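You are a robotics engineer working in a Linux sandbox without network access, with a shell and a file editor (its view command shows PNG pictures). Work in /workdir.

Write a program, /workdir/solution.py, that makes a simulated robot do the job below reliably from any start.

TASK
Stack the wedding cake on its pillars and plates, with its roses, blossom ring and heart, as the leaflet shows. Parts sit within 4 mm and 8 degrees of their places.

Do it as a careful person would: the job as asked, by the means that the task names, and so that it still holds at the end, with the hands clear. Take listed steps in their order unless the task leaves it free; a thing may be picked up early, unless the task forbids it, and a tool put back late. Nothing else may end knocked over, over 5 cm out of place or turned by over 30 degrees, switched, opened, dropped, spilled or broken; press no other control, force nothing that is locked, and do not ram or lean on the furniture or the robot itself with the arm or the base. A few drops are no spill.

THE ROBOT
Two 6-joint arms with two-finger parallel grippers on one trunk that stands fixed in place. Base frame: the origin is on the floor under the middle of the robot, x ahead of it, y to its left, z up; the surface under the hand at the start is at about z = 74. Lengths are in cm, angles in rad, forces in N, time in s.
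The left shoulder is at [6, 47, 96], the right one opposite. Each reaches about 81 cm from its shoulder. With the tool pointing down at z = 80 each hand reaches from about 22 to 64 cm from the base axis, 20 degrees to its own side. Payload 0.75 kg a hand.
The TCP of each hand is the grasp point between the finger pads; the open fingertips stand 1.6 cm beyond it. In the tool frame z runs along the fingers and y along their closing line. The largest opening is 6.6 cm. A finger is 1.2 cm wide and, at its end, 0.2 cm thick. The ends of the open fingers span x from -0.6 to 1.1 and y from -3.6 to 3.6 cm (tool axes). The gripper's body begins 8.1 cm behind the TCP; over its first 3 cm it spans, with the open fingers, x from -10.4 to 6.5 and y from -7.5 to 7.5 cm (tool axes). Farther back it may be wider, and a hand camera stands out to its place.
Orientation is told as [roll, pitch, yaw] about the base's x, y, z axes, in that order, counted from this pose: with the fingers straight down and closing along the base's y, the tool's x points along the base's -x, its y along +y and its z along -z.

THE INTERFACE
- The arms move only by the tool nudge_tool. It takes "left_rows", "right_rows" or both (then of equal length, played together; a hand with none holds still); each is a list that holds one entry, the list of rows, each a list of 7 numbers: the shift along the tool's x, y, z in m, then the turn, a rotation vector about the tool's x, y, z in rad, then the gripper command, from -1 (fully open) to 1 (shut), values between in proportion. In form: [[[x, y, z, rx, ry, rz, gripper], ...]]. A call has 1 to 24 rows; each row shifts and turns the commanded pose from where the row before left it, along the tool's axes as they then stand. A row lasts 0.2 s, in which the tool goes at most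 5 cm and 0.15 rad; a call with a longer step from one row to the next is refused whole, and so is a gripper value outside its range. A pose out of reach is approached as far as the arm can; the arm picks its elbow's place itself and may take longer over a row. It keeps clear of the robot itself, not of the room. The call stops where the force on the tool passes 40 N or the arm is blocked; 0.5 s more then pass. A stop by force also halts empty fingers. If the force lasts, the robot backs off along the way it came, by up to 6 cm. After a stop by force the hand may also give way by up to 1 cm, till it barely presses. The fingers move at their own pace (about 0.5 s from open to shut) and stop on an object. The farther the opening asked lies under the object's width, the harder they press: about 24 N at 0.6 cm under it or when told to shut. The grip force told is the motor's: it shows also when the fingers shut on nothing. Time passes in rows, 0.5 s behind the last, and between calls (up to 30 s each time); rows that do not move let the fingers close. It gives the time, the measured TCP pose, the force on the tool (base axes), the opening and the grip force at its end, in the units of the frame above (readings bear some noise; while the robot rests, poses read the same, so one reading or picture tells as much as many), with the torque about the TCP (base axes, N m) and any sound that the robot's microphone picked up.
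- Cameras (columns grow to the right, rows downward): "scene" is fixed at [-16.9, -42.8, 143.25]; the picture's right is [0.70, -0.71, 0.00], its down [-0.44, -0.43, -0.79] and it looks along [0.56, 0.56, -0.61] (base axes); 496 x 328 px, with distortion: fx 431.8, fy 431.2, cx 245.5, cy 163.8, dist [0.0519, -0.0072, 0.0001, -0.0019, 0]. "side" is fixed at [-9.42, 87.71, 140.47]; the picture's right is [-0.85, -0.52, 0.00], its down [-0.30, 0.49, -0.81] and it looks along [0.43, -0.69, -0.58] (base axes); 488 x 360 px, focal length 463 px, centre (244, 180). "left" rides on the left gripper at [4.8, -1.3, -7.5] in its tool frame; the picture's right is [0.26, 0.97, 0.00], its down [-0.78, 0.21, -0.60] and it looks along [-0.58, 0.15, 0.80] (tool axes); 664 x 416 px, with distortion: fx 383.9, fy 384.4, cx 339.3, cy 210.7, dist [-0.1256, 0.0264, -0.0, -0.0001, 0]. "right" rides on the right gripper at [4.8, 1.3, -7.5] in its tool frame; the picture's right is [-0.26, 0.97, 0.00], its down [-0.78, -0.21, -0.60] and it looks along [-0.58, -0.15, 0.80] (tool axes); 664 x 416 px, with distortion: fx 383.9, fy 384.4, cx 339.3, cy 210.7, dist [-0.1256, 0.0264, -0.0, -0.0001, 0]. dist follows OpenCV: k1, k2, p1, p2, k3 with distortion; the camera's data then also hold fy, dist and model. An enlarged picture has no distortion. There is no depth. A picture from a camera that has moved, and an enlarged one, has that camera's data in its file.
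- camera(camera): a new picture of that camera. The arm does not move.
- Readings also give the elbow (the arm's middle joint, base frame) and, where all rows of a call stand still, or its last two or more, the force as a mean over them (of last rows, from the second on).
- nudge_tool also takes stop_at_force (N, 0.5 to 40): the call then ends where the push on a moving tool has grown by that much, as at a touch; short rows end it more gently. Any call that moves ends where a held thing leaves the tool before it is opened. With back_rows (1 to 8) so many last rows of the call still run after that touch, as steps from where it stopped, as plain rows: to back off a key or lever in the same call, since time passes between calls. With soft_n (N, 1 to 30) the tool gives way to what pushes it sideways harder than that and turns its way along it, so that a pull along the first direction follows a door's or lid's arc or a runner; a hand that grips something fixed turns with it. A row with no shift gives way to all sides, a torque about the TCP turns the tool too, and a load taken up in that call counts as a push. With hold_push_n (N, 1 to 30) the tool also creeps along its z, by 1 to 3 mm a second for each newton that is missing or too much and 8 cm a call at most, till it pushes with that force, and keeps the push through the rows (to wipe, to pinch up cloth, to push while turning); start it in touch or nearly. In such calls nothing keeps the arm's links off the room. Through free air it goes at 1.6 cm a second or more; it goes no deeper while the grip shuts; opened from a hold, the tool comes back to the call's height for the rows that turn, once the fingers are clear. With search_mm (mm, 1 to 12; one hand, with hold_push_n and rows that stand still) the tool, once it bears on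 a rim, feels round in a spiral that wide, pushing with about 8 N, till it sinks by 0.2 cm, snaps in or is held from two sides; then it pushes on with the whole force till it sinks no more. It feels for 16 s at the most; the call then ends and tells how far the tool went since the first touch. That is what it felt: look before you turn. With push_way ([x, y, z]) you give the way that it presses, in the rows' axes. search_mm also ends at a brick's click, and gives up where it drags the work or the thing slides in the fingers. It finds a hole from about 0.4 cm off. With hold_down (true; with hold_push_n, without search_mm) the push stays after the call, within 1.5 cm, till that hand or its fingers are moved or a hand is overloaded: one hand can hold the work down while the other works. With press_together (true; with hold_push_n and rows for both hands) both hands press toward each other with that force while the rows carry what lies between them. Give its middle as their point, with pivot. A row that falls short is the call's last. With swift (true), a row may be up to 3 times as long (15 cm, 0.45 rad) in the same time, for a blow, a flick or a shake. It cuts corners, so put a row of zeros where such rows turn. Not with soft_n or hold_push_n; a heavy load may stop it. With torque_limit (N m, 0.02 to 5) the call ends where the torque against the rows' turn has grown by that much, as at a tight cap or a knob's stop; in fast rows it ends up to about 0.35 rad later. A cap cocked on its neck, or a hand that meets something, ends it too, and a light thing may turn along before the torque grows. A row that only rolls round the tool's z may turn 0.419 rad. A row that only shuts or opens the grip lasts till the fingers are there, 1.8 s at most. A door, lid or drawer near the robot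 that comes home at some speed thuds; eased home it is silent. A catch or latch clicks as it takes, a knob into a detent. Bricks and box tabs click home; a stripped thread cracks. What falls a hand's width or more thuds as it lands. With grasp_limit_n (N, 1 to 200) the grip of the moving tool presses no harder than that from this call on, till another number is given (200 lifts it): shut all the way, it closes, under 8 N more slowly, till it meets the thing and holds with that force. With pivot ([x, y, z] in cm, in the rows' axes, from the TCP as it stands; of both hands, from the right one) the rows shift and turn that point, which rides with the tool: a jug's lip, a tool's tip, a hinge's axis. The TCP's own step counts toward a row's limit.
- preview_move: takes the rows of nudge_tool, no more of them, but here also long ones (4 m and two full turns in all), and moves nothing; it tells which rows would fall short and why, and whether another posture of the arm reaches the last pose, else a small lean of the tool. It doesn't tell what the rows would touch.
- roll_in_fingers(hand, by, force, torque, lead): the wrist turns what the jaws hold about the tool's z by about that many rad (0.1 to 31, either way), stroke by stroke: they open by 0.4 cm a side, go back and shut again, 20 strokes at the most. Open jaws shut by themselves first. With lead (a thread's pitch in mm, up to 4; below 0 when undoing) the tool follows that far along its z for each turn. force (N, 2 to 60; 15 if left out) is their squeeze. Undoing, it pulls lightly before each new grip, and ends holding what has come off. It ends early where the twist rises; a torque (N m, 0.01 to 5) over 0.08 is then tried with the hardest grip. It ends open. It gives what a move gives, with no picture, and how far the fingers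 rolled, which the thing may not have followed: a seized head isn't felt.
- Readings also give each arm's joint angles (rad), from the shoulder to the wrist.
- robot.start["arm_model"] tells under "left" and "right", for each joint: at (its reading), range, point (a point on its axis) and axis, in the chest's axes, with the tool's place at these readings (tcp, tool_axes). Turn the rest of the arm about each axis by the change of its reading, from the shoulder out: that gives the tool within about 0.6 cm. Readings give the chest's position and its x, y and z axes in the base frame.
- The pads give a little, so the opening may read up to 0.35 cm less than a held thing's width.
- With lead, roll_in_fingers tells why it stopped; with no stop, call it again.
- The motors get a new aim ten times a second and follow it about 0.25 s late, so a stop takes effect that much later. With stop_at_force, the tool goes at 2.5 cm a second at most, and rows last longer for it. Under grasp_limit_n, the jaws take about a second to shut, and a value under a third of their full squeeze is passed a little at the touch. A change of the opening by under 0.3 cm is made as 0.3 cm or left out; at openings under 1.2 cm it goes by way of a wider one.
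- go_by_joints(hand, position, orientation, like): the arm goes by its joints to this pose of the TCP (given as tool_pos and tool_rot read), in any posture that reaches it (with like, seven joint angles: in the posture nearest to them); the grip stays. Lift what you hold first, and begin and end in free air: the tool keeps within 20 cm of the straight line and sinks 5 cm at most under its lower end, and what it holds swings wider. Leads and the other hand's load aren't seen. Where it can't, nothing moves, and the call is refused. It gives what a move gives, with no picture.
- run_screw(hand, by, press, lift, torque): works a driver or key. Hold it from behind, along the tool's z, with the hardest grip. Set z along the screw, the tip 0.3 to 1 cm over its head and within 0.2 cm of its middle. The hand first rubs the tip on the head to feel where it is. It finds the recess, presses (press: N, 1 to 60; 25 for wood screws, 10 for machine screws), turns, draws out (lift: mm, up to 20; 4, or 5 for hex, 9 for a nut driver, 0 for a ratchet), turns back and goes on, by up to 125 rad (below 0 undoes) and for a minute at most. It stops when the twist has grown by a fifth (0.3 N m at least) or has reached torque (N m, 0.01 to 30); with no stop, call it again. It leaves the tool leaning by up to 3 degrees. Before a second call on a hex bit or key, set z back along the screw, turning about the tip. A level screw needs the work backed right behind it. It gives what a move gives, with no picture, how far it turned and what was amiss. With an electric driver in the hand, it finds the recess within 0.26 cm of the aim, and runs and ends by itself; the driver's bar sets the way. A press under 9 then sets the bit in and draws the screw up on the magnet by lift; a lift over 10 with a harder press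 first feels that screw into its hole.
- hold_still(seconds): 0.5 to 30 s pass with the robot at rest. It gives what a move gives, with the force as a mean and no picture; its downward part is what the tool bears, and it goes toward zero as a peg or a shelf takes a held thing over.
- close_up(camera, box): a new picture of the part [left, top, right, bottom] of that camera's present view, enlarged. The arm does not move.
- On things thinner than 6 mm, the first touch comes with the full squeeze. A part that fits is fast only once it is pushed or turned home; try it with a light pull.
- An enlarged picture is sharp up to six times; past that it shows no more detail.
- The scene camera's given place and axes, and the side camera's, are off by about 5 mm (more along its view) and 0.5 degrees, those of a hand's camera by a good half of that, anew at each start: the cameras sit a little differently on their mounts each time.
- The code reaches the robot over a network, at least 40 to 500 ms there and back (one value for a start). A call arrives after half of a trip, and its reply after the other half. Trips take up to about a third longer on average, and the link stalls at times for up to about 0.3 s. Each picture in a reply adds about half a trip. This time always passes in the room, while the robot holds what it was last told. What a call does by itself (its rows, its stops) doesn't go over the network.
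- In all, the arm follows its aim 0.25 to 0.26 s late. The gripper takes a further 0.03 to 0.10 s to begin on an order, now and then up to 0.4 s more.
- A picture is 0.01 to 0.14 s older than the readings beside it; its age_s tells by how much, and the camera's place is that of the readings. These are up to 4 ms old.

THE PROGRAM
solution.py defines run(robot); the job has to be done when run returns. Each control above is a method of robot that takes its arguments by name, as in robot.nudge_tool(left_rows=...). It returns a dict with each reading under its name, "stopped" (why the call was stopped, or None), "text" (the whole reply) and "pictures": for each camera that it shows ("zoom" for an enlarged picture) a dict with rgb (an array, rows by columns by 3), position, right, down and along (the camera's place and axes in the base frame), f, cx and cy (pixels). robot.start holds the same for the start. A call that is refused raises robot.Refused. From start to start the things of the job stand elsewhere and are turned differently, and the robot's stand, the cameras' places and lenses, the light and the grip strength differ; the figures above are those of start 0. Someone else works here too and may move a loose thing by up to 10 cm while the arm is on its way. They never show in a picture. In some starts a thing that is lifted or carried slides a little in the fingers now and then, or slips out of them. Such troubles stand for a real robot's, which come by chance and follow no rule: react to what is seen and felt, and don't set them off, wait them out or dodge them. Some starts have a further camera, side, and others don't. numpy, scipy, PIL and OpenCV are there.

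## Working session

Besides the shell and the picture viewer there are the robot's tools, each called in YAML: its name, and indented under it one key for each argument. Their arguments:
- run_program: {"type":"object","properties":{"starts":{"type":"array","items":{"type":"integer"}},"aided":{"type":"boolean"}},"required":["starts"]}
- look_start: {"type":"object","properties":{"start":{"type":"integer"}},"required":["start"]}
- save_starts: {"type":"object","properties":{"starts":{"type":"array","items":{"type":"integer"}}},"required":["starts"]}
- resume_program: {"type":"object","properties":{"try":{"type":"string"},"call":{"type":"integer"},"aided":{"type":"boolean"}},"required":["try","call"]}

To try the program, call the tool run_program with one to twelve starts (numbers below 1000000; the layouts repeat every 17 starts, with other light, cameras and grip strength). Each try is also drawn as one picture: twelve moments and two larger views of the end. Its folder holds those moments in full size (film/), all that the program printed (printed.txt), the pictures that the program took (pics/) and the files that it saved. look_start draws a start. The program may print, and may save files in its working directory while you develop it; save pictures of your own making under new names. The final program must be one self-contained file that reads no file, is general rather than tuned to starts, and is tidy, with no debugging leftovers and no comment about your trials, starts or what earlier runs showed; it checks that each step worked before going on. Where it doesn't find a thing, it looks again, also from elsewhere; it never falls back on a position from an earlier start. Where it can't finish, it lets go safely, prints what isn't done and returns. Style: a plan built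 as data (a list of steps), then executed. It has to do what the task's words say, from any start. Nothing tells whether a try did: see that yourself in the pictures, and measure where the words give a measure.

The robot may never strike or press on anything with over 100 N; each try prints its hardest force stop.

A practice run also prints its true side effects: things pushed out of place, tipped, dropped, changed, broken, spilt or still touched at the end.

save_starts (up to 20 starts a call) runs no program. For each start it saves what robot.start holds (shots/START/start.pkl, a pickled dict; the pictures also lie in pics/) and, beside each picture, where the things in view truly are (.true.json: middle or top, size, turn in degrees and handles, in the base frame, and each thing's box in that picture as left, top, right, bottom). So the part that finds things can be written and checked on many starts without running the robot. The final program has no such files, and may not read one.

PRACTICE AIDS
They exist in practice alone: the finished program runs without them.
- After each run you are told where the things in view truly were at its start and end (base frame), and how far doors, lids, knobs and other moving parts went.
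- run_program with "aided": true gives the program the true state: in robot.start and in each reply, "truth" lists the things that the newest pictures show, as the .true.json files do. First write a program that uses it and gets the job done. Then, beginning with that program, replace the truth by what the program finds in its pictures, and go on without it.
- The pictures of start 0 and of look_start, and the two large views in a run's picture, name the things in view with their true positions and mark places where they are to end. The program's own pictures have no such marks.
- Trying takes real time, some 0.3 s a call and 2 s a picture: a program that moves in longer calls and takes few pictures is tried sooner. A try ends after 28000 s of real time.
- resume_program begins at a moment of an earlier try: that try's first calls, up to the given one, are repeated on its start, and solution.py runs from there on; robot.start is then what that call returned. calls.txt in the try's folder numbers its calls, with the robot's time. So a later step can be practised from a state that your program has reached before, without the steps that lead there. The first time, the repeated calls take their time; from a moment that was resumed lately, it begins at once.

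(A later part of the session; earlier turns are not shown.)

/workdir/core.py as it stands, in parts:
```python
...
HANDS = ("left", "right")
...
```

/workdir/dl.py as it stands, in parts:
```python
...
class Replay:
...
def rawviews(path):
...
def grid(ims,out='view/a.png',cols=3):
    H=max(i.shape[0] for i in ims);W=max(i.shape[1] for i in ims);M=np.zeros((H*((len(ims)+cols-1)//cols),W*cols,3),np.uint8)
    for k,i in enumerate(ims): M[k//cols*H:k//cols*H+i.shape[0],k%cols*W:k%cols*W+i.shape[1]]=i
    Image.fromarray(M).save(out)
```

run_program:
  starts: [1,2,4,5,6,9,10,12,13,15,16]
  aided: true

```text
start 1: the program ran to its end; ended at 155 s after 63 calls; force stops 0; side effects: none; picture: runs/013_start1/film.png
truly, at the start (base frame, cm): bottom cake tier middle [38.0, 15.0, 78.1], turned -90.0 degrees; pink sugar rose middle [34.1, 32.8, 76.4], turned -91.0 degrees; pink sugar rose middle [35.6, -1.3, 76.4], turned -90.0 degrees; pink sugar rose middle [34.1, 38.0, 76.4], turned -91.0 degrees; pink sugar rose middle [35.6, -6.5, 76.4], turned -90.0 degrees; red sugar rose middle [28.5, 32.9, 76.6], turned -91.0 degrees; long pillar middle [44.3, 32.7, 77.9], turned -91.0 degrees; long pillar middle [47.7, 0.7, 77.9], turned -125.0 degrees; long pillar middle [44.3, 37.9, 77.9], turned -91.0 degrees; long pillar middle [45.8, -6.5, 77.9], turned -90.0 degrees; large separator plate middle [33.2, -17.1, 76.5], turned -90.0 degrees; middle cake tier middle [44.7, 54.1, 78.0], turned -1.0 degrees; red sugar rose middle [30.0, -1.3, 76.6], turned -90.0 degrees; short pillar middle [39.3, 32.8, 77.1], turned -91.0 degrees; short pillar middle [53.4, 0.9, 74.9], turned -80.0 degrees; short pillar middle [39.3, 38.0, 77.1], turned -91.0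 degrees
truly, at the end (base frame, cm): bottom cake tier middle [38.0, 15.0, 78.1], turned -90.0 degrees; pink sugar rose middle [34.1, 32.8, 76.4], turned -91.0 degrees; pink sugar rose middle [35.6, -1.3, 76.4], turned -90.0 degrees; pink sugar rose middle [34.1, 38.0, 76.4], turned -91.0 degrees; pink sugar rose middle [35.6, -6.5, 76.4], turned -90.0 degrees; red sugar rose middle [28.5, 32.9, 76.6], turned -91.0 degrees; long pillar middle [44.3, 32.7, 77.9], turned -91.0 degrees; long pillar middle [47.7, 0.7, 77.9], turned -125.0 degrees; long pillar middle [44.3, 37.9, 77.9], turned -91.0 degrees; long pillar middle [45.8, -6.5, 77.9], turned -90.0 degrees; large separator plate middle [33.2, -17.1, 76.5], turned -90.0 degrees; middle cake tier middle [44.7, 54.1, 78.0], turned -1.0 degrees; red sugar rose middle [30.0, -1.3, 76.6], turned -90.0 degrees; short pillar middle [39.3, 32.8, 77.1], turned -91.0 degrees; short pillar middle [53.4, 0.9, 74.9], turned -80.0 degrees; short pillar middle [39.3, 38.0, 77.1], turned -91.0 degrees
68 s cpu 3 MB 162 27 154.6

start 2: the program ran to its end; ended at 19 s after 11 calls; force stops 0; side effects: none; picture: runs/013_start2/film.png
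truly, at the start (base frame, cm): bottom cake tier middle [36.7, 5.1, 78.1], turned -91.0 degrees; pink sugar rose middle [52.0, 21.5, 75.0], turned 179.0 degrees; pink sugar rose middle [35.6, -11.3, 76.4], turned -90.0 degrees; pink sugar rose middle [35.8, 26.8, 76.4], turned -90.0 degrees; pink sugar rose middle [35.6, -16.5, 76.4], turned -90.0 degrees; red sugar rose middle [30.2, 21.5, 76.6], turned -90.0 degrees; long pillar middle [46.0, 21.6, 77.9], turned -90.0 degrees; long pillar middle [44.5, -10.6, 77.9], turned 173.0 degrees; long pillar middle [46.0, 26.8, 77.9], turned -90.0 degrees; long pillar middle [45.3, -14.5, 77.9], turned -97.0 degrees; large separator plate middle [33.2, -27.1, 76.5], turned -90.0 degrees; middle cake tier middle [46.2, 38.1, 78.0], turned 168.0 degrees; red sugar rose middle [30.0, -11.3, 76.6], turned -90.0 degrees; short pillar middle [41.0, 21.6, 77.1], turned -90.0 degrees; short pillar middle [40.8, -11.3, 77.1], turned -90.0 degrees; short pillar middle [41.0, 25.3, 77.1], turned -117.0 degrees
truly, at the end (base frame, cm): bottom cake tier middle [36.7, 5.1, 78.1], turned -91.0 degrees; pink sugar rose middle [52.0, 21.5, 75.0], turned 179.0 degrees; pink sugar rose middle [35.6, -11.3, 76.4], turned -90.0 degrees; pink sugar rose middle [35.8, 26.8, 76.4], turned -90.0 degrees; pink sugar rose middle [35.6, -16.5, 76.4], turned -90.0 degrees; red sugar rose middle [30.2, 21.5, 76.6], turned -90.0 degrees; long pillar middle [46.0, 21.6, 77.9], turned -90.0 degrees; long pillar middle [44.5, -10.6, 77.9], turned 173.0 degrees; long pillar middle [46.0, 26.8, 77.9], turned -90.0 degrees; long pillar middle [45.3, -14.5, 77.9], turned -97.0 degrees; large separator plate middle [33.2, -27.1, 76.5], turned -90.0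 degrees; middle cake tier middle [46.2, 38.1, 78.0], turned 168.0 degrees; red sugar rose middle [30.0, -11.3, 76.6], turned -90.0 degrees; short pillar middle [41.0, 21.6, 77.1], turned -90.0 degrees; short pillar middle [40.8, -11.3, 77.1], turned -90.0 degrees; short pillar middle [41.0, 25.3, 77.1], turned -117.0 degrees
the bottom tier was not found
8 s cpu 1 MB 129 5 18.8

start 4: the program ran to its end; ended at 161 s after 65 calls; force stops 0; side effects: none; picture: runs/013_start4/film.png
truly, at the start (base frame, cm): bottom cake tier middle [33.0, 10.0, 78.1], turned -90.0 degrees; pink sugar rose middle [28.9, 34.6, 76.4], turned -75.0 degrees; pink sugar rose middle [31.5, -4.6, 76.4], turned 9.0 degrees; pink sugar rose middle [35.0, 36.6, 76.4], turned 3.0 degrees; pink sugar rose middle [29.4, -11.6, 76.4], turned -97.0 degrees; red sugar rose middle [24.6, 26.3, 76.6], turned -89.0 degrees; long pillar middle [40.4, 26.7, 77.9], turned -89.0 degrees; long pillar middle [44.7, -2.2, 74.9], turned 164.0 degrees; long pillar middle [39.9, 34.8, 77.9], turned 63.0 degrees; long pillar middle [33.7, -9.3, 77.9], turned -120.0 degrees; large separator plate middle [25.7, -21.8, 76.5], turned -97.0 degrees; middle cake tier middle [38.4, 48.2, 78.0], turned 92.0 degrees; red sugar rose middle [24.5, -5.8, 76.6], turned -97.0 degrees; short pillar middle [43.8, 24.5, 77.1], turned -119.0 degrees; short pillar middle [36.9, -5.2, 77.1], turned 113.0 degrees; short pillar middle [35.2, 31.8, 77.1], turned -89.0 degrees
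truly, at the end (base frame, cm): bottom cake tier middle [33.0, 10.0, 78.1], turned -90.0 degrees; pink sugar rose middle [28.9, 34.6, 76.4], turned -75.0 degrees; pink sugar rose middle [31.5, -4.6, 76.4], turned 9.0 degrees; pink sugar rose middle [35.0, 36.6, 76.4], turned 3.0 degrees; pink sugar rose middle [29.4, -11.6, 76.4], turned -97.0 degrees; red sugar rose middle [24.6, 26.3, 76.6], turned -89.0 degrees; long pillar middle [40.4, 26.7, 77.9], turned -89.0 degrees; long pillar middle [44.7, -2.2, 74.9], turned 164.0 degrees; long pillar middle [39.9, 34.8, 77.9], turned 63.0 degrees; long pillar middle [33.7, -9.3, 77.9], turned -120.0 degrees; large separator plate middle [25.7, -21.8, 76.5], turned -97.0 degrees; middle cake tier middle [38.4, 48.2, 78.0], turned 92.0 degrees; red sugar rose middle [24.5, -5.8, 76.6], turned -97.0 degrees; short pillar middle [43.8, 24.5, 77.1], turned -119.0 degrees; short pillar middle [36.9, -5.2, 77.1], turned 113.0 degrees; short pillar middle [35.2, 31.8, 77.1], turned -89.0 degrees
72 s cpu 4 MB 162 27 161.1

start 5: the program ran to its end; ended at 175 s after 63 calls; force stops 0; side effects: none; picture: runs/013_start5/film.png
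truly, at the start (base frame, cm): bottom cake tier middle [33.0, 10.0, 78.1], turned -90.0 degrees; pink sugar rose middle [30.8, 28.8, 76.4], turned -95.0 degrees; pink sugar rose middle [30.6, -6.3, 76.4], turned -90.0 degrees; pink sugar rose middle [33.2, 33.7, 75.8], turned -172.0 degrees; pink sugar rose middle [30.6, -11.5, 76.4], turned -90.0 degrees; red sugar rose middle [25.2, 29.3, 76.6], turned -95.0 degrees; long pillar middle [41.0, 28.0, 77.9], turned -95.0 degrees; long pillar middle [39.1, -4.3, 77.9], turned -170.0 degrees; long pillar middle [41.4, 33.1, 77.9], turned -95.0 degrees; long pillar middle [39.6, -12.6, 77.9], turned 16.0 degrees; large separator plate middle [28.2, -22.1, 76.5], turned -90.0 degrees; middle cake tier middle [41.0, 45.5, 78.0], turned 174.0 degrees; red sugar rose middle [25.0, -6.3, 76.6], turned -90.0 degrees; short pillar middle [34.6, 26.8, 77.1], turned 98.0 degrees; short pillar middle [49.0, -4.7, 74.9], turned 139.0 degrees; short pillar middle [36.4, 33.6, 77.1], turned -95.0 degrees
truly, at the end (base frame, cm): bottom cake tier middle [33.0, 10.0, 78.1], turned -90.0 degrees; pink sugar rose middle [30.8, 28.8, 76.4], turned -95.0 degrees; pink sugar rose middle [30.6, -6.3, 76.4], turned -90.0 degrees; pink sugar rose middle [33.2, 33.7, 75.8], turned -172.0 degrees; pink sugar rose middle [30.6, -11.5, 76.4], turned -90.0 degrees; red sugar rose middle [25.2, 29.3, 76.6], turned -95.0 degrees; long pillar middle [41.0, 28.0, 77.9], turned -95.0 degrees; long pillar middle [39.1, -4.3, 77.9], turned -170.0 degrees; long pillar middle [41.4, 33.1, 77.9], turned -95.0 degrees; long pillar middle [39.6, -12.6, 77.9], turned 16.0 degrees; large separator plate middle [28.2, -22.1, 76.5], turned -90.0 degrees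; middle cake tier middle [41.0, 45.5, 78.0], turned 174.0 degrees; red sugar rose middle [25.0, -6.3, 76.6], turned -90.0 degrees; short pillar middle [34.6, 26.8, 77.1], turned 98.0 degrees; short pillar middle [49.0, -4.7, 74.9], turned 139.0 degrees; short pillar middle [36.4, 33.6, 77.1], turned -95.0 degrees
76 s cpu 4 MB 162 27 174.6

start 6: the program ran to its end; ended at 169 s after 68 calls; force stops 0; side effects: none; picture: runs/013_start6/film.png
truly, at the start (base frame, cm): bottom cake tier middle [31.3, 10.5, 78.1], turned -90.0 degrees; pink sugar rose middle [30.6, 26.3, 76.4], turned -90.0 degrees; pink sugar rose middle [30.6, -6.3, 76.4], turned -90.0 degrees; pink sugar rose middle [28.9, 33.1, 76.4], turned 176.0 degrees; pink sugar rose middle [30.6, -11.5, 76.4], turned -90.0 degrees; red sugar rose middle [25.0, 26.3, 76.6], turned -90.0 degrees; long pillar middle [40.8, 26.3, 77.9], turned -90.0 degrees; long pillar middle [40.8, -6.3, 77.9], turned -90.0 degrees; long pillar middle [45.3, 26.8, 77.9], turned 35.0 degrees; long pillar middle [40.8, -11.5, 77.9], turned -90.0 degrees; large separator plate middle [28.2, -22.1, 76.5], turned -90.0 degrees; middle cake tier middle [44.5, 44.6, 78.0], turned -44.0 degrees; red sugar rose middle [25.0, -6.3, 76.6], turned -90.0 degrees; short pillar middle [37.4, 33.1, 77.1], turned 123.0 degrees; short pillar middle [35.8, -6.3, 77.1], turned -90.0 degrees; short pillar middle [33.6, 32.7, 77.1], turned 139.0 degrees
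truly, at the end (base frame, cm): bottom cake tier middle [31.3, 10.5, 78.1], turned -90.0 degrees; pink sugar rose middle [30.6, 26.3, 76.4], turned -90.0 degrees; pink sugar rose middle [30.6, -6.3, 76.4], turned -90.0 degrees; pink sugar rose middle [28.9, 33.1, 76.4], turned 176.0 degrees; pink sugar rose middle [30.6, -11.5, 76.4], turned -90.0 degrees; red sugar rose middle [25.0, 26.3, 76.6], turned -90.0 degrees; long pillar middle [40.8, 26.3, 77.9], turned -90.0 degrees; long pillar middle [40.8, -6.3, 77.9], turned -90.0 degrees; long pillar middle [45.3, 26.8, 77.9], turned 35.0 degrees; long pillar middle [40.8, -11.5, 77.9], turned -90.0 degrees; large separator plate middle [28.2, -22.1, 76.5], turned -90.0 degrees; middle cake tier middle [44.5, 44.6, 78.0], turned -44.0 degrees; red sugar rose middle [25.0, -6.3, 76.6], turned -90.0 degrees; short pillar middle [37.4, 33.1, 77.1], turned 123.0 degrees; short pillar middle [35.8, -6.3, 77.1], turned -90.0 degrees; short pillar middle [33.6, 32.7, 77.1], turned 139.0 degrees
75 s cpu 3 MB 163 27 168.2

start 9: the program ran to its end; ended at 165 s after 68 calls; force stops 0; side effects: none; picture: runs/013_start9/film.png
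truly, at the start (base frame, cm): bottom cake tier middle [38.0, 15.0, 78.1], turned -90.0 degrees; pink sugar rose middle [35.6, 31.3, 76.4], turned -90.0 degrees; pink sugar rose middle [35.4, -1.3, 76.4], turned -89.0 degrees; pink sugar rose middle [35.6, 36.5, 76.4], turned -90.0 degrees; pink sugar rose middle [35.5, -6.5, 76.4], turned -89.0 degrees; red sugar rose middle [30.0, 31.3, 76.6], turned -90.0 degrees; long pillar middle [51.5, 31.0, 77.1], turned 55.0 degrees; long pillar middle [49.7, -0.3, 77.9], turned -173.0 degrees; long pillar middle [45.8, 36.5, 77.9], turned -90.0 degrees; long pillar middle [45.7, -6.4, 77.9], turned -89.0 degrees; large separator plate middle [33.2, -17.2, 76.5], turned -89.0 degrees; middle cake tier middle [47.8, 53.1, 78.0], turned 118.0 degrees; red sugar rose middle [29.8, -1.4, 76.6], turned -89.0 degrees; short pillar middle [41.8, 26.6, 75.6], turned 179.0 degrees; short pillar middle [40.6, -1.3, 77.1], turned -89.0 degrees; short pillar middle [40.8, 36.5, 77.1], turned -90.0 degrees
truly, at the end (base frame, cm): bottom cake tier middle [38.0, 15.0, 78.1], turned -90.0 degrees; pink sugar rose middle [35.6, 31.3, 76.4], turned -90.0 degrees; pink sugar rose middle [35.4, -1.3, 76.4], turned -89.0 degrees; pink sugar rose middle [35.6, 36.5, 76.4], turned -90.0 degrees; pink sugar rose middle [35.5, -6.5, 76.4], turned -89.0 degrees; red sugar rose middle [30.0, 31.3, 76.6], turned -90.0 degrees; long pillar middle [51.5, 31.0, 77.1], turned 55.0 degrees; long pillar middle [49.7, -0.3, 77.9], turned -173.0 degrees; long pillar middle [45.8, 36.5, 77.9], turned -90.0 degrees; long pillar middle [45.7, -6.4, 77.9], turned -89.0 degrees; large separator plate middle [33.2, -17.2, 76.5], turned -89.0 degrees;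 middle cake tier middle [47.8, 53.1, 78.0], turned 118.0 degrees; red sugar rose middle [29.8, -1.4, 76.6], turned -89.0 degrees; short pillar middle [41.8, 26.6, 75.6], turned 179.0 degrees; short pillar middle [40.6, -1.3, 77.1], turned -89.0 degrees; short pillar middle [40.8, 36.5, 77.1], turned -90.0 degrees
75 s cpu 4 MB 162 27 164.7

start 10: the program ran to its end; ended at 146 s after 64 calls; force stops 0; side effects: none; picture: runs/013_start10/film.png
truly, at the start (base frame, cm): bottom cake tier middle [40.6, 5.2, 78.1], turned -86.0 degrees; pink sugar rose middle [35.0, 22.4, 76.4], turned -90.0 degrees; pink sugar rose middle [35.6, -11.3, 76.4], turned -90.0 degrees; pink sugar rose middle [35.0, 27.6, 76.4], turned -90.0 degrees; pink sugar rose middle [33.3, -16.0, 75.8], turned 50.0 degrees; red sugar rose middle [40.2, 23.6, 76.6], turned -112.0 degrees; long pillar middle [45.2, 22.5, 77.9], turned -90.0 degrees; long pillar middle [45.8, -11.3, 77.9], turned -90.0 degrees; long pillar middle [45.2, 27.7, 77.9], turned -90.0 degrees; long pillar middle [45.8, -16.5, 77.9], turned -90.0 degrees; large separator plate middle [33.2, -27.1, 76.5], turned -90.0 degrees; middle cake tier middle [51.4, 43.9, 77.8], turned 138.0 degrees; red sugar rose middle [30.0, -11.3, 76.6], turned -90.0 degrees; short pillar middle [39.1, 34.1, 77.1], turned 111.0 degrees; short pillar middle [50.0, -10.8, 77.1], turned 54.0 degrees; short pillar middle [38.7, 40.3, 77.1], turned -150.0 degrees
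truly, at the end (base frame, cm): bottom cake tier middle [40.6, 5.2, 78.1], turned -86.0 degrees; pink sugar rose middle [35.0, 22.4, 76.4], turned -90.0 degrees; pink sugar rose middle [35.6, -11.3, 76.4], turned -90.0 degrees; pink sugar rose middle [35.0, 27.6, 76.4], turned -90.0 degrees; pink sugar rose middle [33.3, -16.0, 75.8], turned 50.0 degrees; red sugar rose middle [40.2, 23.6, 76.6], turned -112.0 degrees; long pillar middle [45.2, 22.5, 77.9], turned -90.0 degrees; long pillar middle [45.8, -11.3, 77.9], turned -90.0 degrees; long pillar middle [45.2, 27.7, 77.9], turned -90.0 degrees; long pillar middle [45.8, -16.5, 77.9], turned -90.0 degrees; large separator plate middle [33.2, -27.1, 76.5], turned -90.0 degrees; middle cake tier middle [51.4, 43.9, 77.8], turned 138.0 degrees; red sugar rose middle [30.0, -11.3, 76.6], turned -90.0 degrees; short pillar middle [39.1, 34.1, 77.1], turned 111.0 degrees; short pillar middle [50.0, -10.8, 77.1], turned 54.0 degrees; short pillar middle [38.7, 40.3, 77.1], turned -150.0 degrees
70 s cpu 4 MB 163 27 145.7

start 12: the program ran to its end; ended at 174 s after 69 calls; force stops 0; side effects: none; picture: runs/013_start12/film.png
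truly, at the start (base frame, cm): bottom cake tier middle [33.0, 20.0, 78.1], turned -90.0 degrees; pink sugar rose middle [33.3, 36.2, 76.4], turned 155.0 degrees; pink sugar rose middle [30.6, 3.7, 76.4], turned -90.0 degrees; pink sugar rose middle [28.7, 41.3, 76.4], turned -87.0 degrees; pink sugar rose middle [30.6, -1.5, 76.4], turned -90.0 degrees; red sugar rose middle [23.4, 35.9, 76.6], turned -87.0 degrees; long pillar middle [39.2, 36.6, 77.9], turned -87.0 degrees; long pillar middle [42.6, 5.5, 77.9], turned 61.0 degrees; long pillar middle [38.9, 41.8, 77.9], turned -87.0 degrees; long pillar middle [40.8, -1.5, 77.9], turned -90.0 degrees; large separator plate middle [28.2, -12.1, 76.5], turned -90.0 degrees; middle cake tier middle [41.0, 60.9, 77.9], turned -70.0 degrees; red sugar rose middle [25.0, 3.7, 76.6], turned -90.0 degrees; short pillar middle [46.7, 34.2, 74.9], turned -122.0 degrees; short pillar middle [38.2, 4.5, 77.1], turned 129.0 degrees; short pillar middle [33.9, 41.6, 77.1], turned -87.0 degrees
truly, at the end (base frame, cm): bottom cake tier middle [33.0, 20.0, 78.1], turned -90.0 degrees; pink sugar rose middle [33.3, 36.2, 76.4], turned 155.0 degrees; pink sugar rose middle [30.6, 3.7, 76.4], turned -90.0 degrees; pink sugar rose middle [28.7, 41.3, 76.4], turned -87.0 degrees; pink sugar rose middle [30.6, -1.5, 76.4], turned -90.0 degrees; red sugar rose middle [23.4, 35.9, 76.6], turned -87.0 degrees; long pillar middle [39.2, 36.6, 77.9], turned -87.0 degrees; long pillar middle [42.6, 5.5, 77.9], turned 61.0 degrees; long pillar middle [38.9, 41.8, 77.9], turned -87.0 degrees; long pillar middle [40.8, -1.5, 77.9], turned -90.0 degrees; large separator plate middle [28.2, -12.1, 76.5], turned -90.0 degrees; middle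 cake tier middle [41.0, 60.9, 77.9], turned -70.0 degrees; red sugar rose middle [25.0, 3.7, 76.6], turned -90.0 degrees; short pillar middle [46.7, 34.2, 74.9], turned -122.0 degrees; short pillar middle [38.2, 4.5, 77.1], turned 129.0 degrees; short pillar middle [33.9, 41.6, 77.1], turned -87.0 degrees
77 s cpu 4 MB 163 27 174.0

start 13: the program ran to its end; ended at 147 s after 64 calls; force stops 0; side effects: none; picture: runs/013_start13/film.png
truly, at the start (base frame, cm): bottom cake tier middle [38.0, 5.0, 78.1], turned -90.0 degrees; pink sugar rose middle [40.8, 22.5, 76.4], turned 138.0 degrees; pink sugar rose middle [35.6, -11.3, 76.4], turned -90.0 degrees; pink sugar rose middle [34.6, 26.5, 76.4], turned -91.0 degrees; pink sugar rose middle [35.6, -16.5, 76.4], turned -90.0 degrees; red sugar rose middle [28.9, 21.4, 76.6], turned -91.0 degrees; long pillar middle [43.4, 29.2, 77.9], turned -173.0 degrees; long pillar middle [53.6, -11.6, 74.9], turned -89.0 degrees; long pillar middle [44.9, 33.0, 77.9], turned 4.0 degrees; long pillar middle [45.0, -17.7, 77.9], turned 73.0 degrees; large separator plate middle [33.2, -27.1, 76.5], turned -90.0 degrees; middle cake tier middle [46.4, 43.7, 78.0], turned -57.0 degrees; red sugar rose middle [30.0, -11.3, 76.6], turned -90.0 degrees; short pillar middle [48.6, 19.5, 77.1], turned 72.0 degrees; short pillar middle [40.8, -11.3, 77.1], turned -90.0 degrees; short pillar middle [39.6, 29.3, 77.1], turned 91.0 degrees
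truly, at the end (base frame, cm): bottom cake tier middle [38.0, 5.0, 78.1], turned -90.0 degrees; pink sugar rose middle [40.8, 22.5, 76.4], turned 138.0 degrees; pink sugar rose middle [35.6, -11.3, 76.4], turned -90.0 degrees; pink sugar rose middle [34.6, 26.5, 76.4], turned -91.0 degrees; pink sugar rose middle [35.6, -16.5, 76.4], turned -90.0 degrees; red sugar rose middle [28.9, 21.4, 76.6], turned -91.0 degrees; long pillar middle [43.4, 29.2, 77.9], turned -173.0 degrees; long pillar middle [53.6, -11.6, 74.9], turned -89.0 degrees; long pillar middle [44.9, 33.0, 77.9], turned 4.0 degrees; long pillar middle [45.0, -17.7, 77.9], turned 73.0 degrees; large separator plate middle [33.2, -27.1, 76.5], turned -90.0 degrees; middle cake tier middle [46.4, 43.7, 78.0], turned -57.0 degrees; red sugar rose middle [30.0, -11.3, 76.6], turned -90.0 degrees; short pillar middle [48.6, 19.5, 77.1], turned 72.0 degrees; short pillar middle [40.8, -11.3, 77.1], turned -90.0 degrees; short pillar middle [39.6, 29.3, 77.1], turned 91.0 degrees
67 s cpu 4 MB 162 27 147.2

start 15: the program ran to its end; ended at 135 s after 63 calls; force stops 0; side effects: none; picture: runs/013_start15/film.png
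truly, at the start (base frame, cm): bottom cake tier middle [34.8, 4.9, 78.1], turned -90.0 degrees; pink sugar rose middle [30.6, 21.3, 76.4], turned -90.0 degrees; pink sugar rose middle [30.5, -11.1, 76.4], turned -90.0 degrees; pink sugar rose middle [30.6, 26.5, 76.4], turned -90.0 degrees; pink sugar rose middle [30.5, -16.3, 76.4], turned -90.0 degrees; red sugar rose middle [36.0, 24.1, 76.6], turned 100.0 degrees; long pillar middle [38.9, 21.7, 77.9], turned -98.0 degrees; long pillar middle [41.3, -9.1, 77.9], turned -76.0 degrees; long pillar middle [40.8, 26.5, 77.9], turned -90.0 degrees; long pillar middle [42.0, -13.7, 77.9], turned -109.0 degrees; large separator plate middle [28.1, -26.9, 76.5], turned -90.0 degrees; middle cake tier middle [48.4, 40.1, 77.7], turned 109.0 degrees; red sugar rose middle [24.9, -11.1, 76.6], turned -90.0 degrees; short pillar middle [35.8, 21.3, 77.1], turned -90.0 degrees; short pillar middle [37.0, -10.3, 77.1], turned -78.0 degrees; short pillar middle [47.5, 19.9, 76.0], turned 120.0 degrees
truly, at the end (base frame, cm): bottom cake tier middle [34.8, 4.9, 78.1], turned -90.0 degrees; pink sugar rose middle [30.6, 21.3, 76.4], turned -90.0 degrees; pink sugar rose middle [30.5, -11.1, 76.4], turned -90.0 degrees; pink sugar rose middle [30.6, 26.5, 76.4], turned -90.0 degrees; pink sugar rose middle [30.5, -16.3, 76.4], turned -90.0 degrees; red sugar rose middle [36.0, 24.1, 76.6], turned 100.0 degrees; long pillar middle [38.9, 21.7, 77.9], turned -98.0 degrees; long pillar middle [41.3, -9.1, 77.9], turned -76.0 degrees; long pillar middle [40.8, 26.5, 77.9], turned -90.0 degrees; long pillar middle [42.0, -13.7, 77.9], turned -109.0 degrees; large separator plate middle [28.1, -26.9, 76.5], turned -90.0 degrees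; middle cake tier middle [48.4, 40.1, 77.7], turned 109.0 degrees; red sugar rose middle [24.9, -11.1, 76.6], turned -90.0 degrees; short pillar middle [35.8, 21.3, 77.1], turned -90.0 degrees; short pillar middle [37.0, -10.3, 77.1], turned -78.0 degrees; short pillar middle [47.5, 19.9, 76.0], turned 120.0 degrees
63 s cpu 3 MB 162 27 134.4

start 16: the program ran to its end; ended at 158 s after 65 calls; force stops 0; side effects: none; picture: runs/013_start16/film.png
truly, at the start (base frame, cm): bottom cake tier middle [38.7, 9.0, 78.1], turned -90.0 degrees; pink sugar rose middle [35.6, 26.3, 76.4], turned -90.0 degrees; pink sugar rose middle [35.8, -6.4, 76.4], turned -91.0 degrees; pink sugar rose middle [35.7, 34.1, 76.4], turned 104.0 degrees; pink sugar rose middle [34.0, -9.8, 75.8], turned -103.0 degrees; red sugar rose middle [30.0, 26.3, 76.6], turned -90.0 degrees; long pillar middle [45.8, 26.3, 77.9], turned -90.0 degrees; long pillar middle [46.0, -6.5, 77.9], turned -91.0 degrees; long pillar middle [45.8, 31.5, 77.9], turned -90.0 degrees; long pillar middle [46.0, -11.7, 77.9], turned -91.0 degrees; large separator plate middle [33.2, -22.1, 76.5], turned -91.0 degrees; middle cake tier middle [47.3, 47.5, 78.0], turned -57.0 degrees; red sugar rose middle [30.2, -6.3, 76.6], turned -91.0 degrees; short pillar middle [39.8, 28.4, 77.1], turned -95.0 degrees; short pillar middle [41.0, -6.4, 77.1], turned -91.0 degrees; short pillar middle [40.8, 31.5, 77.1], turned -90.0 degrees
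truly, at the end (base frame, cm): bottom cake tier middle [38.7, 9.0, 78.1], turned -90.0 degrees; pink sugar rose middle [35.6, 26.3, 76.4], turned -90.0 degrees; pink sugar rose middle [35.8, -6.4, 76.4], turned -91.0 degrees; pink sugar rose middle [35.7, 34.1, 76.4], turned 104.0 degrees; pink sugar rose middle [34.0, -9.8, 75.8], turned -103.0 degrees; red sugar rose middle [30.0, 26.3, 76.6], turned -90.0 degrees; long pillar middle [45.8, 26.3, 77.9], turned -90.0 degrees; long pillar middle [46.0, -6.5, 77.9], turned -91.0 degrees; long pillar middle [45.8, 31.5, 77.9], turned -90.0 degrees; long pillar middle [46.0, -11.7, 77.9], turned -91.0 degrees; large separator plate middle [33.2, -22.1, 76.5], turned -91.0 degrees; middle cake tier middle [47.3, 47.5, 78.0], turned -57.0 degrees; red sugar rose middle [30.2, -6.3, 76.6], turned -91.0 degrees; short pillar middle [39.8, 28.4, 77.1], turned -95.0 degrees; short pillar middle [41.0, -6.4, 77.1], turned -91.0 degrees; short pillar middle [40.8, 31.5, 77.1], turned -90.0 degrees
68 s cpu 4 MB 162 27 157.4
```

```bash
cd /workdir; python - <<'E'
from dl import *
B,V,T=rawviews('runs/013_start2');print([v.balance for v in V])
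ims=[]
for v in V[:3]:
    red, green, blue = (v.image + np.float32(8)).transpose(2, 0, 1);total=red+green+blue
    ims.append(v.image)
for v in V[:3]:
    red, green, blue = (v.image + np.float32(8)).transpose(2, 0, 1);total=red+green+blue
    ims.append(np.uint8(np.dstack([(red - blue > 0.12 * total) & (green - blue > 0.07 * total),green - np.maximum(red, blue) > 0.02 * total,0*red])*255))
grid(ims)
E
```

```text
[array([1.  , 1.01, 1.  ]), array([0.99, 1.  , 1.01]), array([1.  , 1.01, 1.  ]), array([1.  , 1.01, 1.  ]), array([0.99, 1.  , 1.01])]
```

View /workdir/view/a.png

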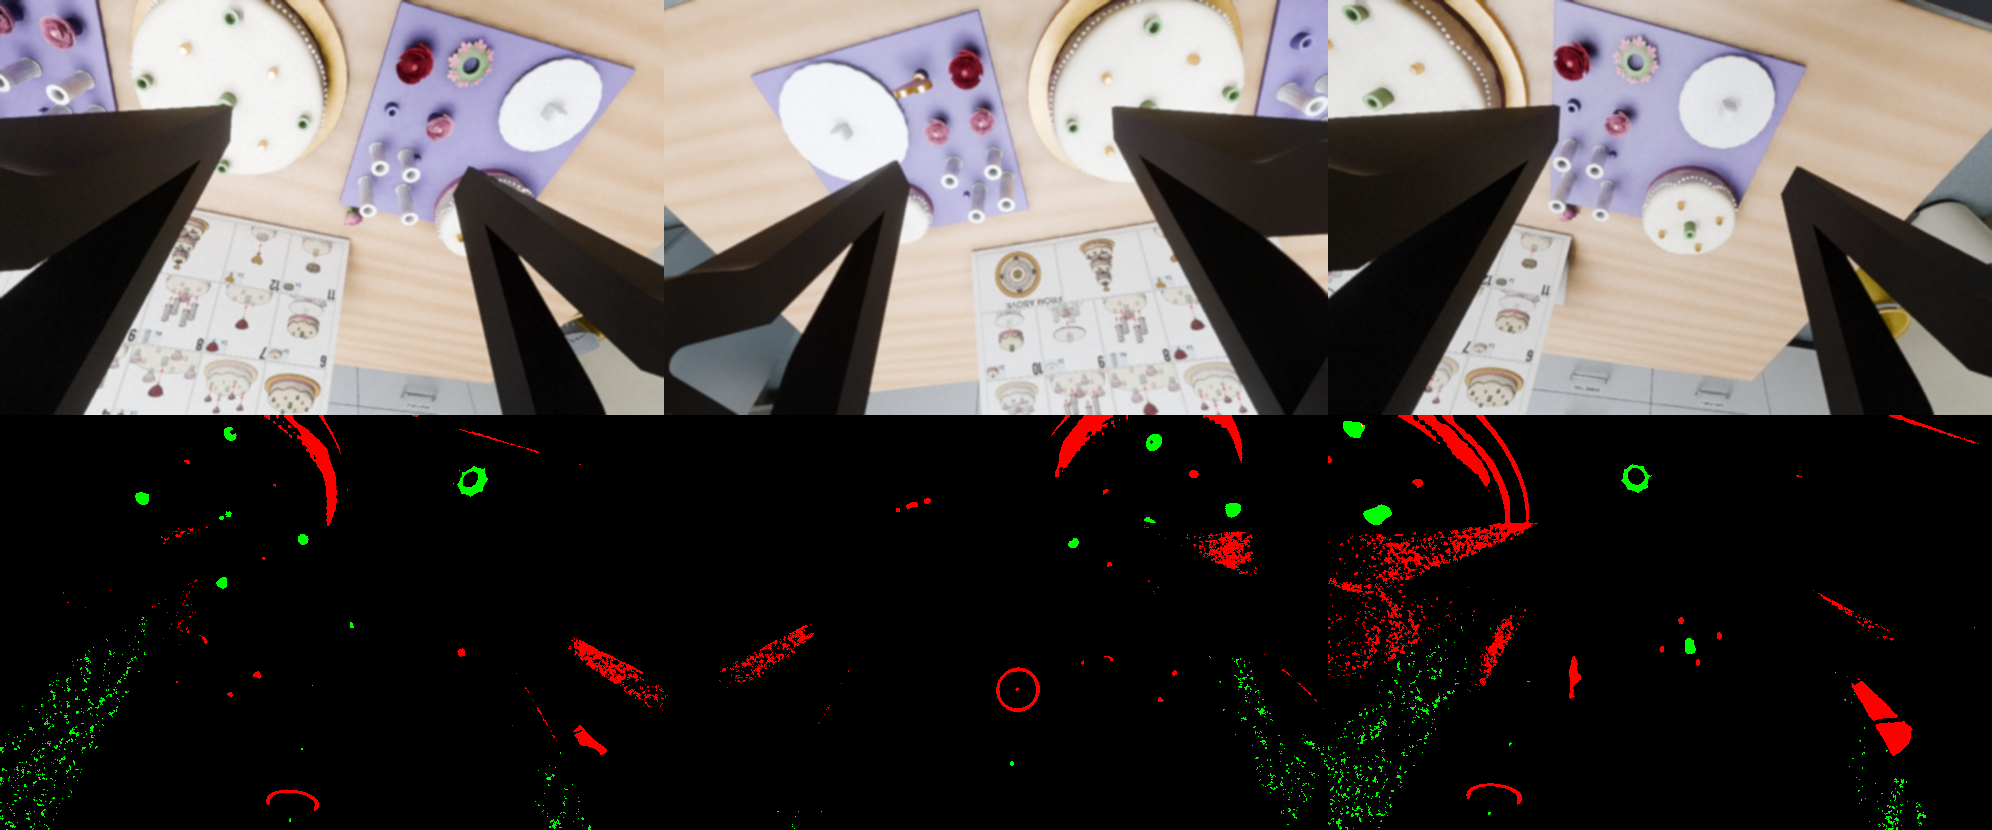

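```bash
cd /workdir; cat > t7.py <<'E'
from dl import *
def lg(x): return np.log(x+10.)-np.log(270.-x)
for s in (1,2,4,5,6,9,10,12,13,15,16):
    R=Replay(f'runs/013_start{s}')
    for h in HANDS:
        P=np.vstack([cv2.blur(r['pictures']['zoom']['rgb'],(5,5))[::4,::4].reshape(-1,3) for n,k,r in R.L if n=='close_up' and k['camera']==h]).astype(float)
        L=lg(P);c=np.c_[L[:,0]-L[:,1],L[:,2]-L[:,1]];out=[]
        for name,c0,rad in (('w',(0,0),0.22),('p',(0.15,1.0),0.45),('t',(0.6,-0.45),0.3)):
            for lo,hi in ((110,160),(200,235)) if name=='w' else ((70,120),(150,200)) if name=='p' else ((110,160),(190,225)):
                m=(P[:,1]>lo)&(P[:,1]<hi)&(np.linalg.norm(c-c0,axis=1)<rad)
                out.append(name+' %5.2f %5.2f'%tuple(np.median(c[m],0)) if m.sum()>300 else name+'     -     -')
        print('%2d'%s,h[0],' | '.join(out))
E
python t7.py
```

```text
 1 l w  0.09  0.00 | w  0.13  0.09 | p  0.23  0.81 | p  0.24  1.02 | t  0.57 -0.45 | t  0.71 -0.33
 1 r w  0.08 -0.06 | w  0.12 -0.09 | p  0.19  0.59 | p  0.18  0.58 | t  0.42 -0.36 | t  0.50 -0.36
 2 l w  0.03  0.01 | w  0.07  0.02 | p     -     - | p  0.11  0.72 | t  0.45 -0.40 | t  0.46 -0.30
 2 r w -0.16  0.07 | w  0.03 -0.03 | p     -     - | p  0.09  0.69 | t     -     - | t  0.46 -0.34
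 4 l w  0.07 -0.04 | w  0.10 -0.15 | p  0.17  0.62 | p     -     - | t  0.43 -0.40 | t  0.39 -0.39
 4 r w  0.07 -0.06 | w  0.08 -0.09 | p  0.16  0.62 | p  0.15  0.60 | t  0.40 -0.38 | t  0.45 -0.38
 5 l w  0.04 -0.01 | w  0.12 -0.04 | p  0.16  0.73 | p  0.14  0.71 | t  0.47 -0.43 | t  0.53 -0.35
 5 r w  0.10 -0.06 | w  0.18 -0.08 | p  0.19  0.66 | p  0.23  0.66 | t  0.52 -0.43 | t  0.72 -0.43
 6 l w  0.00 -0.03 | w  0.00 -0.04 | p  0.12  0.75 | p  0.08  0.83 | t  0.43 -0.49 | t  0.53 -0.43
 6 r w  0.04 -0.04 | w  0.00 -0.03 | p  0.09  0.69 | p  0.06  0.70 | t  0.38 -0.42 | t  0.39 -0.34
 9 l w  0.01  0.01 | w  0.00  0.03 | p  0.08  0.82 | p  0.05  0.90 | t  0.41 -0.41 | t  0.44 -0.32
 9 r w  0.15  0.00 | w     -     - | p  0.23  0.64 | p  0.38  0.68 | t  0.60 -0.39 | t  0.69 -0.26
10 l w  0.06 -0.01 | w  0.14 -0.04 | p  0.18  0.66 | p     -     - | t  0.44 -0.37 | t     -     -
10 r w  0.06 -0.06 | w  0.09 -0.13 | p  0.15  0.61 | p     -     - | t  0.38 -0.37 | t     -     -
12 l w  0.06  0.00 | w  0.09  0.00 | p  0.15  0.74 | p  0.12  0.74 | t  0.44 -0.39 | t  0.46 -0.28
12 r w  0.15 -0.06 | w     -     - | p     -     - | p     -     - | t  0.46 -0.33 | t  0.50 -0.28
13 l w  0.03 -0.01 | w  0.08 -0.02 | p  0.14  0.74 | p  0.13  0.80 | t  0.44 -0.41 | t  0.52 -0.36
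13 r w  0.03 -0.04 | w  0.02 -0.11 | p  0.10  0.65 | p  0.09  0.63 | t  0.39 -0.41 | t  0.46 -0.40
15 l w  0.00  0.04 | w  0.02 -0.05 | p  0.06  0.77 | p  0.03  0.69 | t  0.38 -0.36 | t  0.41 -0.37
15 r w -0.01  0.03 | w -0.06  0.08 | p  0.02  0.84 | p -0.03  1.15 | t  0.37 -0.38 | t  0.39 -0.31
16 l w  0.01  0.00 | w -0.02 -0.04 | p  0.09  0.71 | p  0.04  0.64 | t  0.36 -0.39 | t     -     -
16 r w  0.07 -0.04 | w  0.06  0.05 | p  0.10  0.70 | p  0.09  0.73 | t  0.39 -0.32 | t  0.46 -0.28
```

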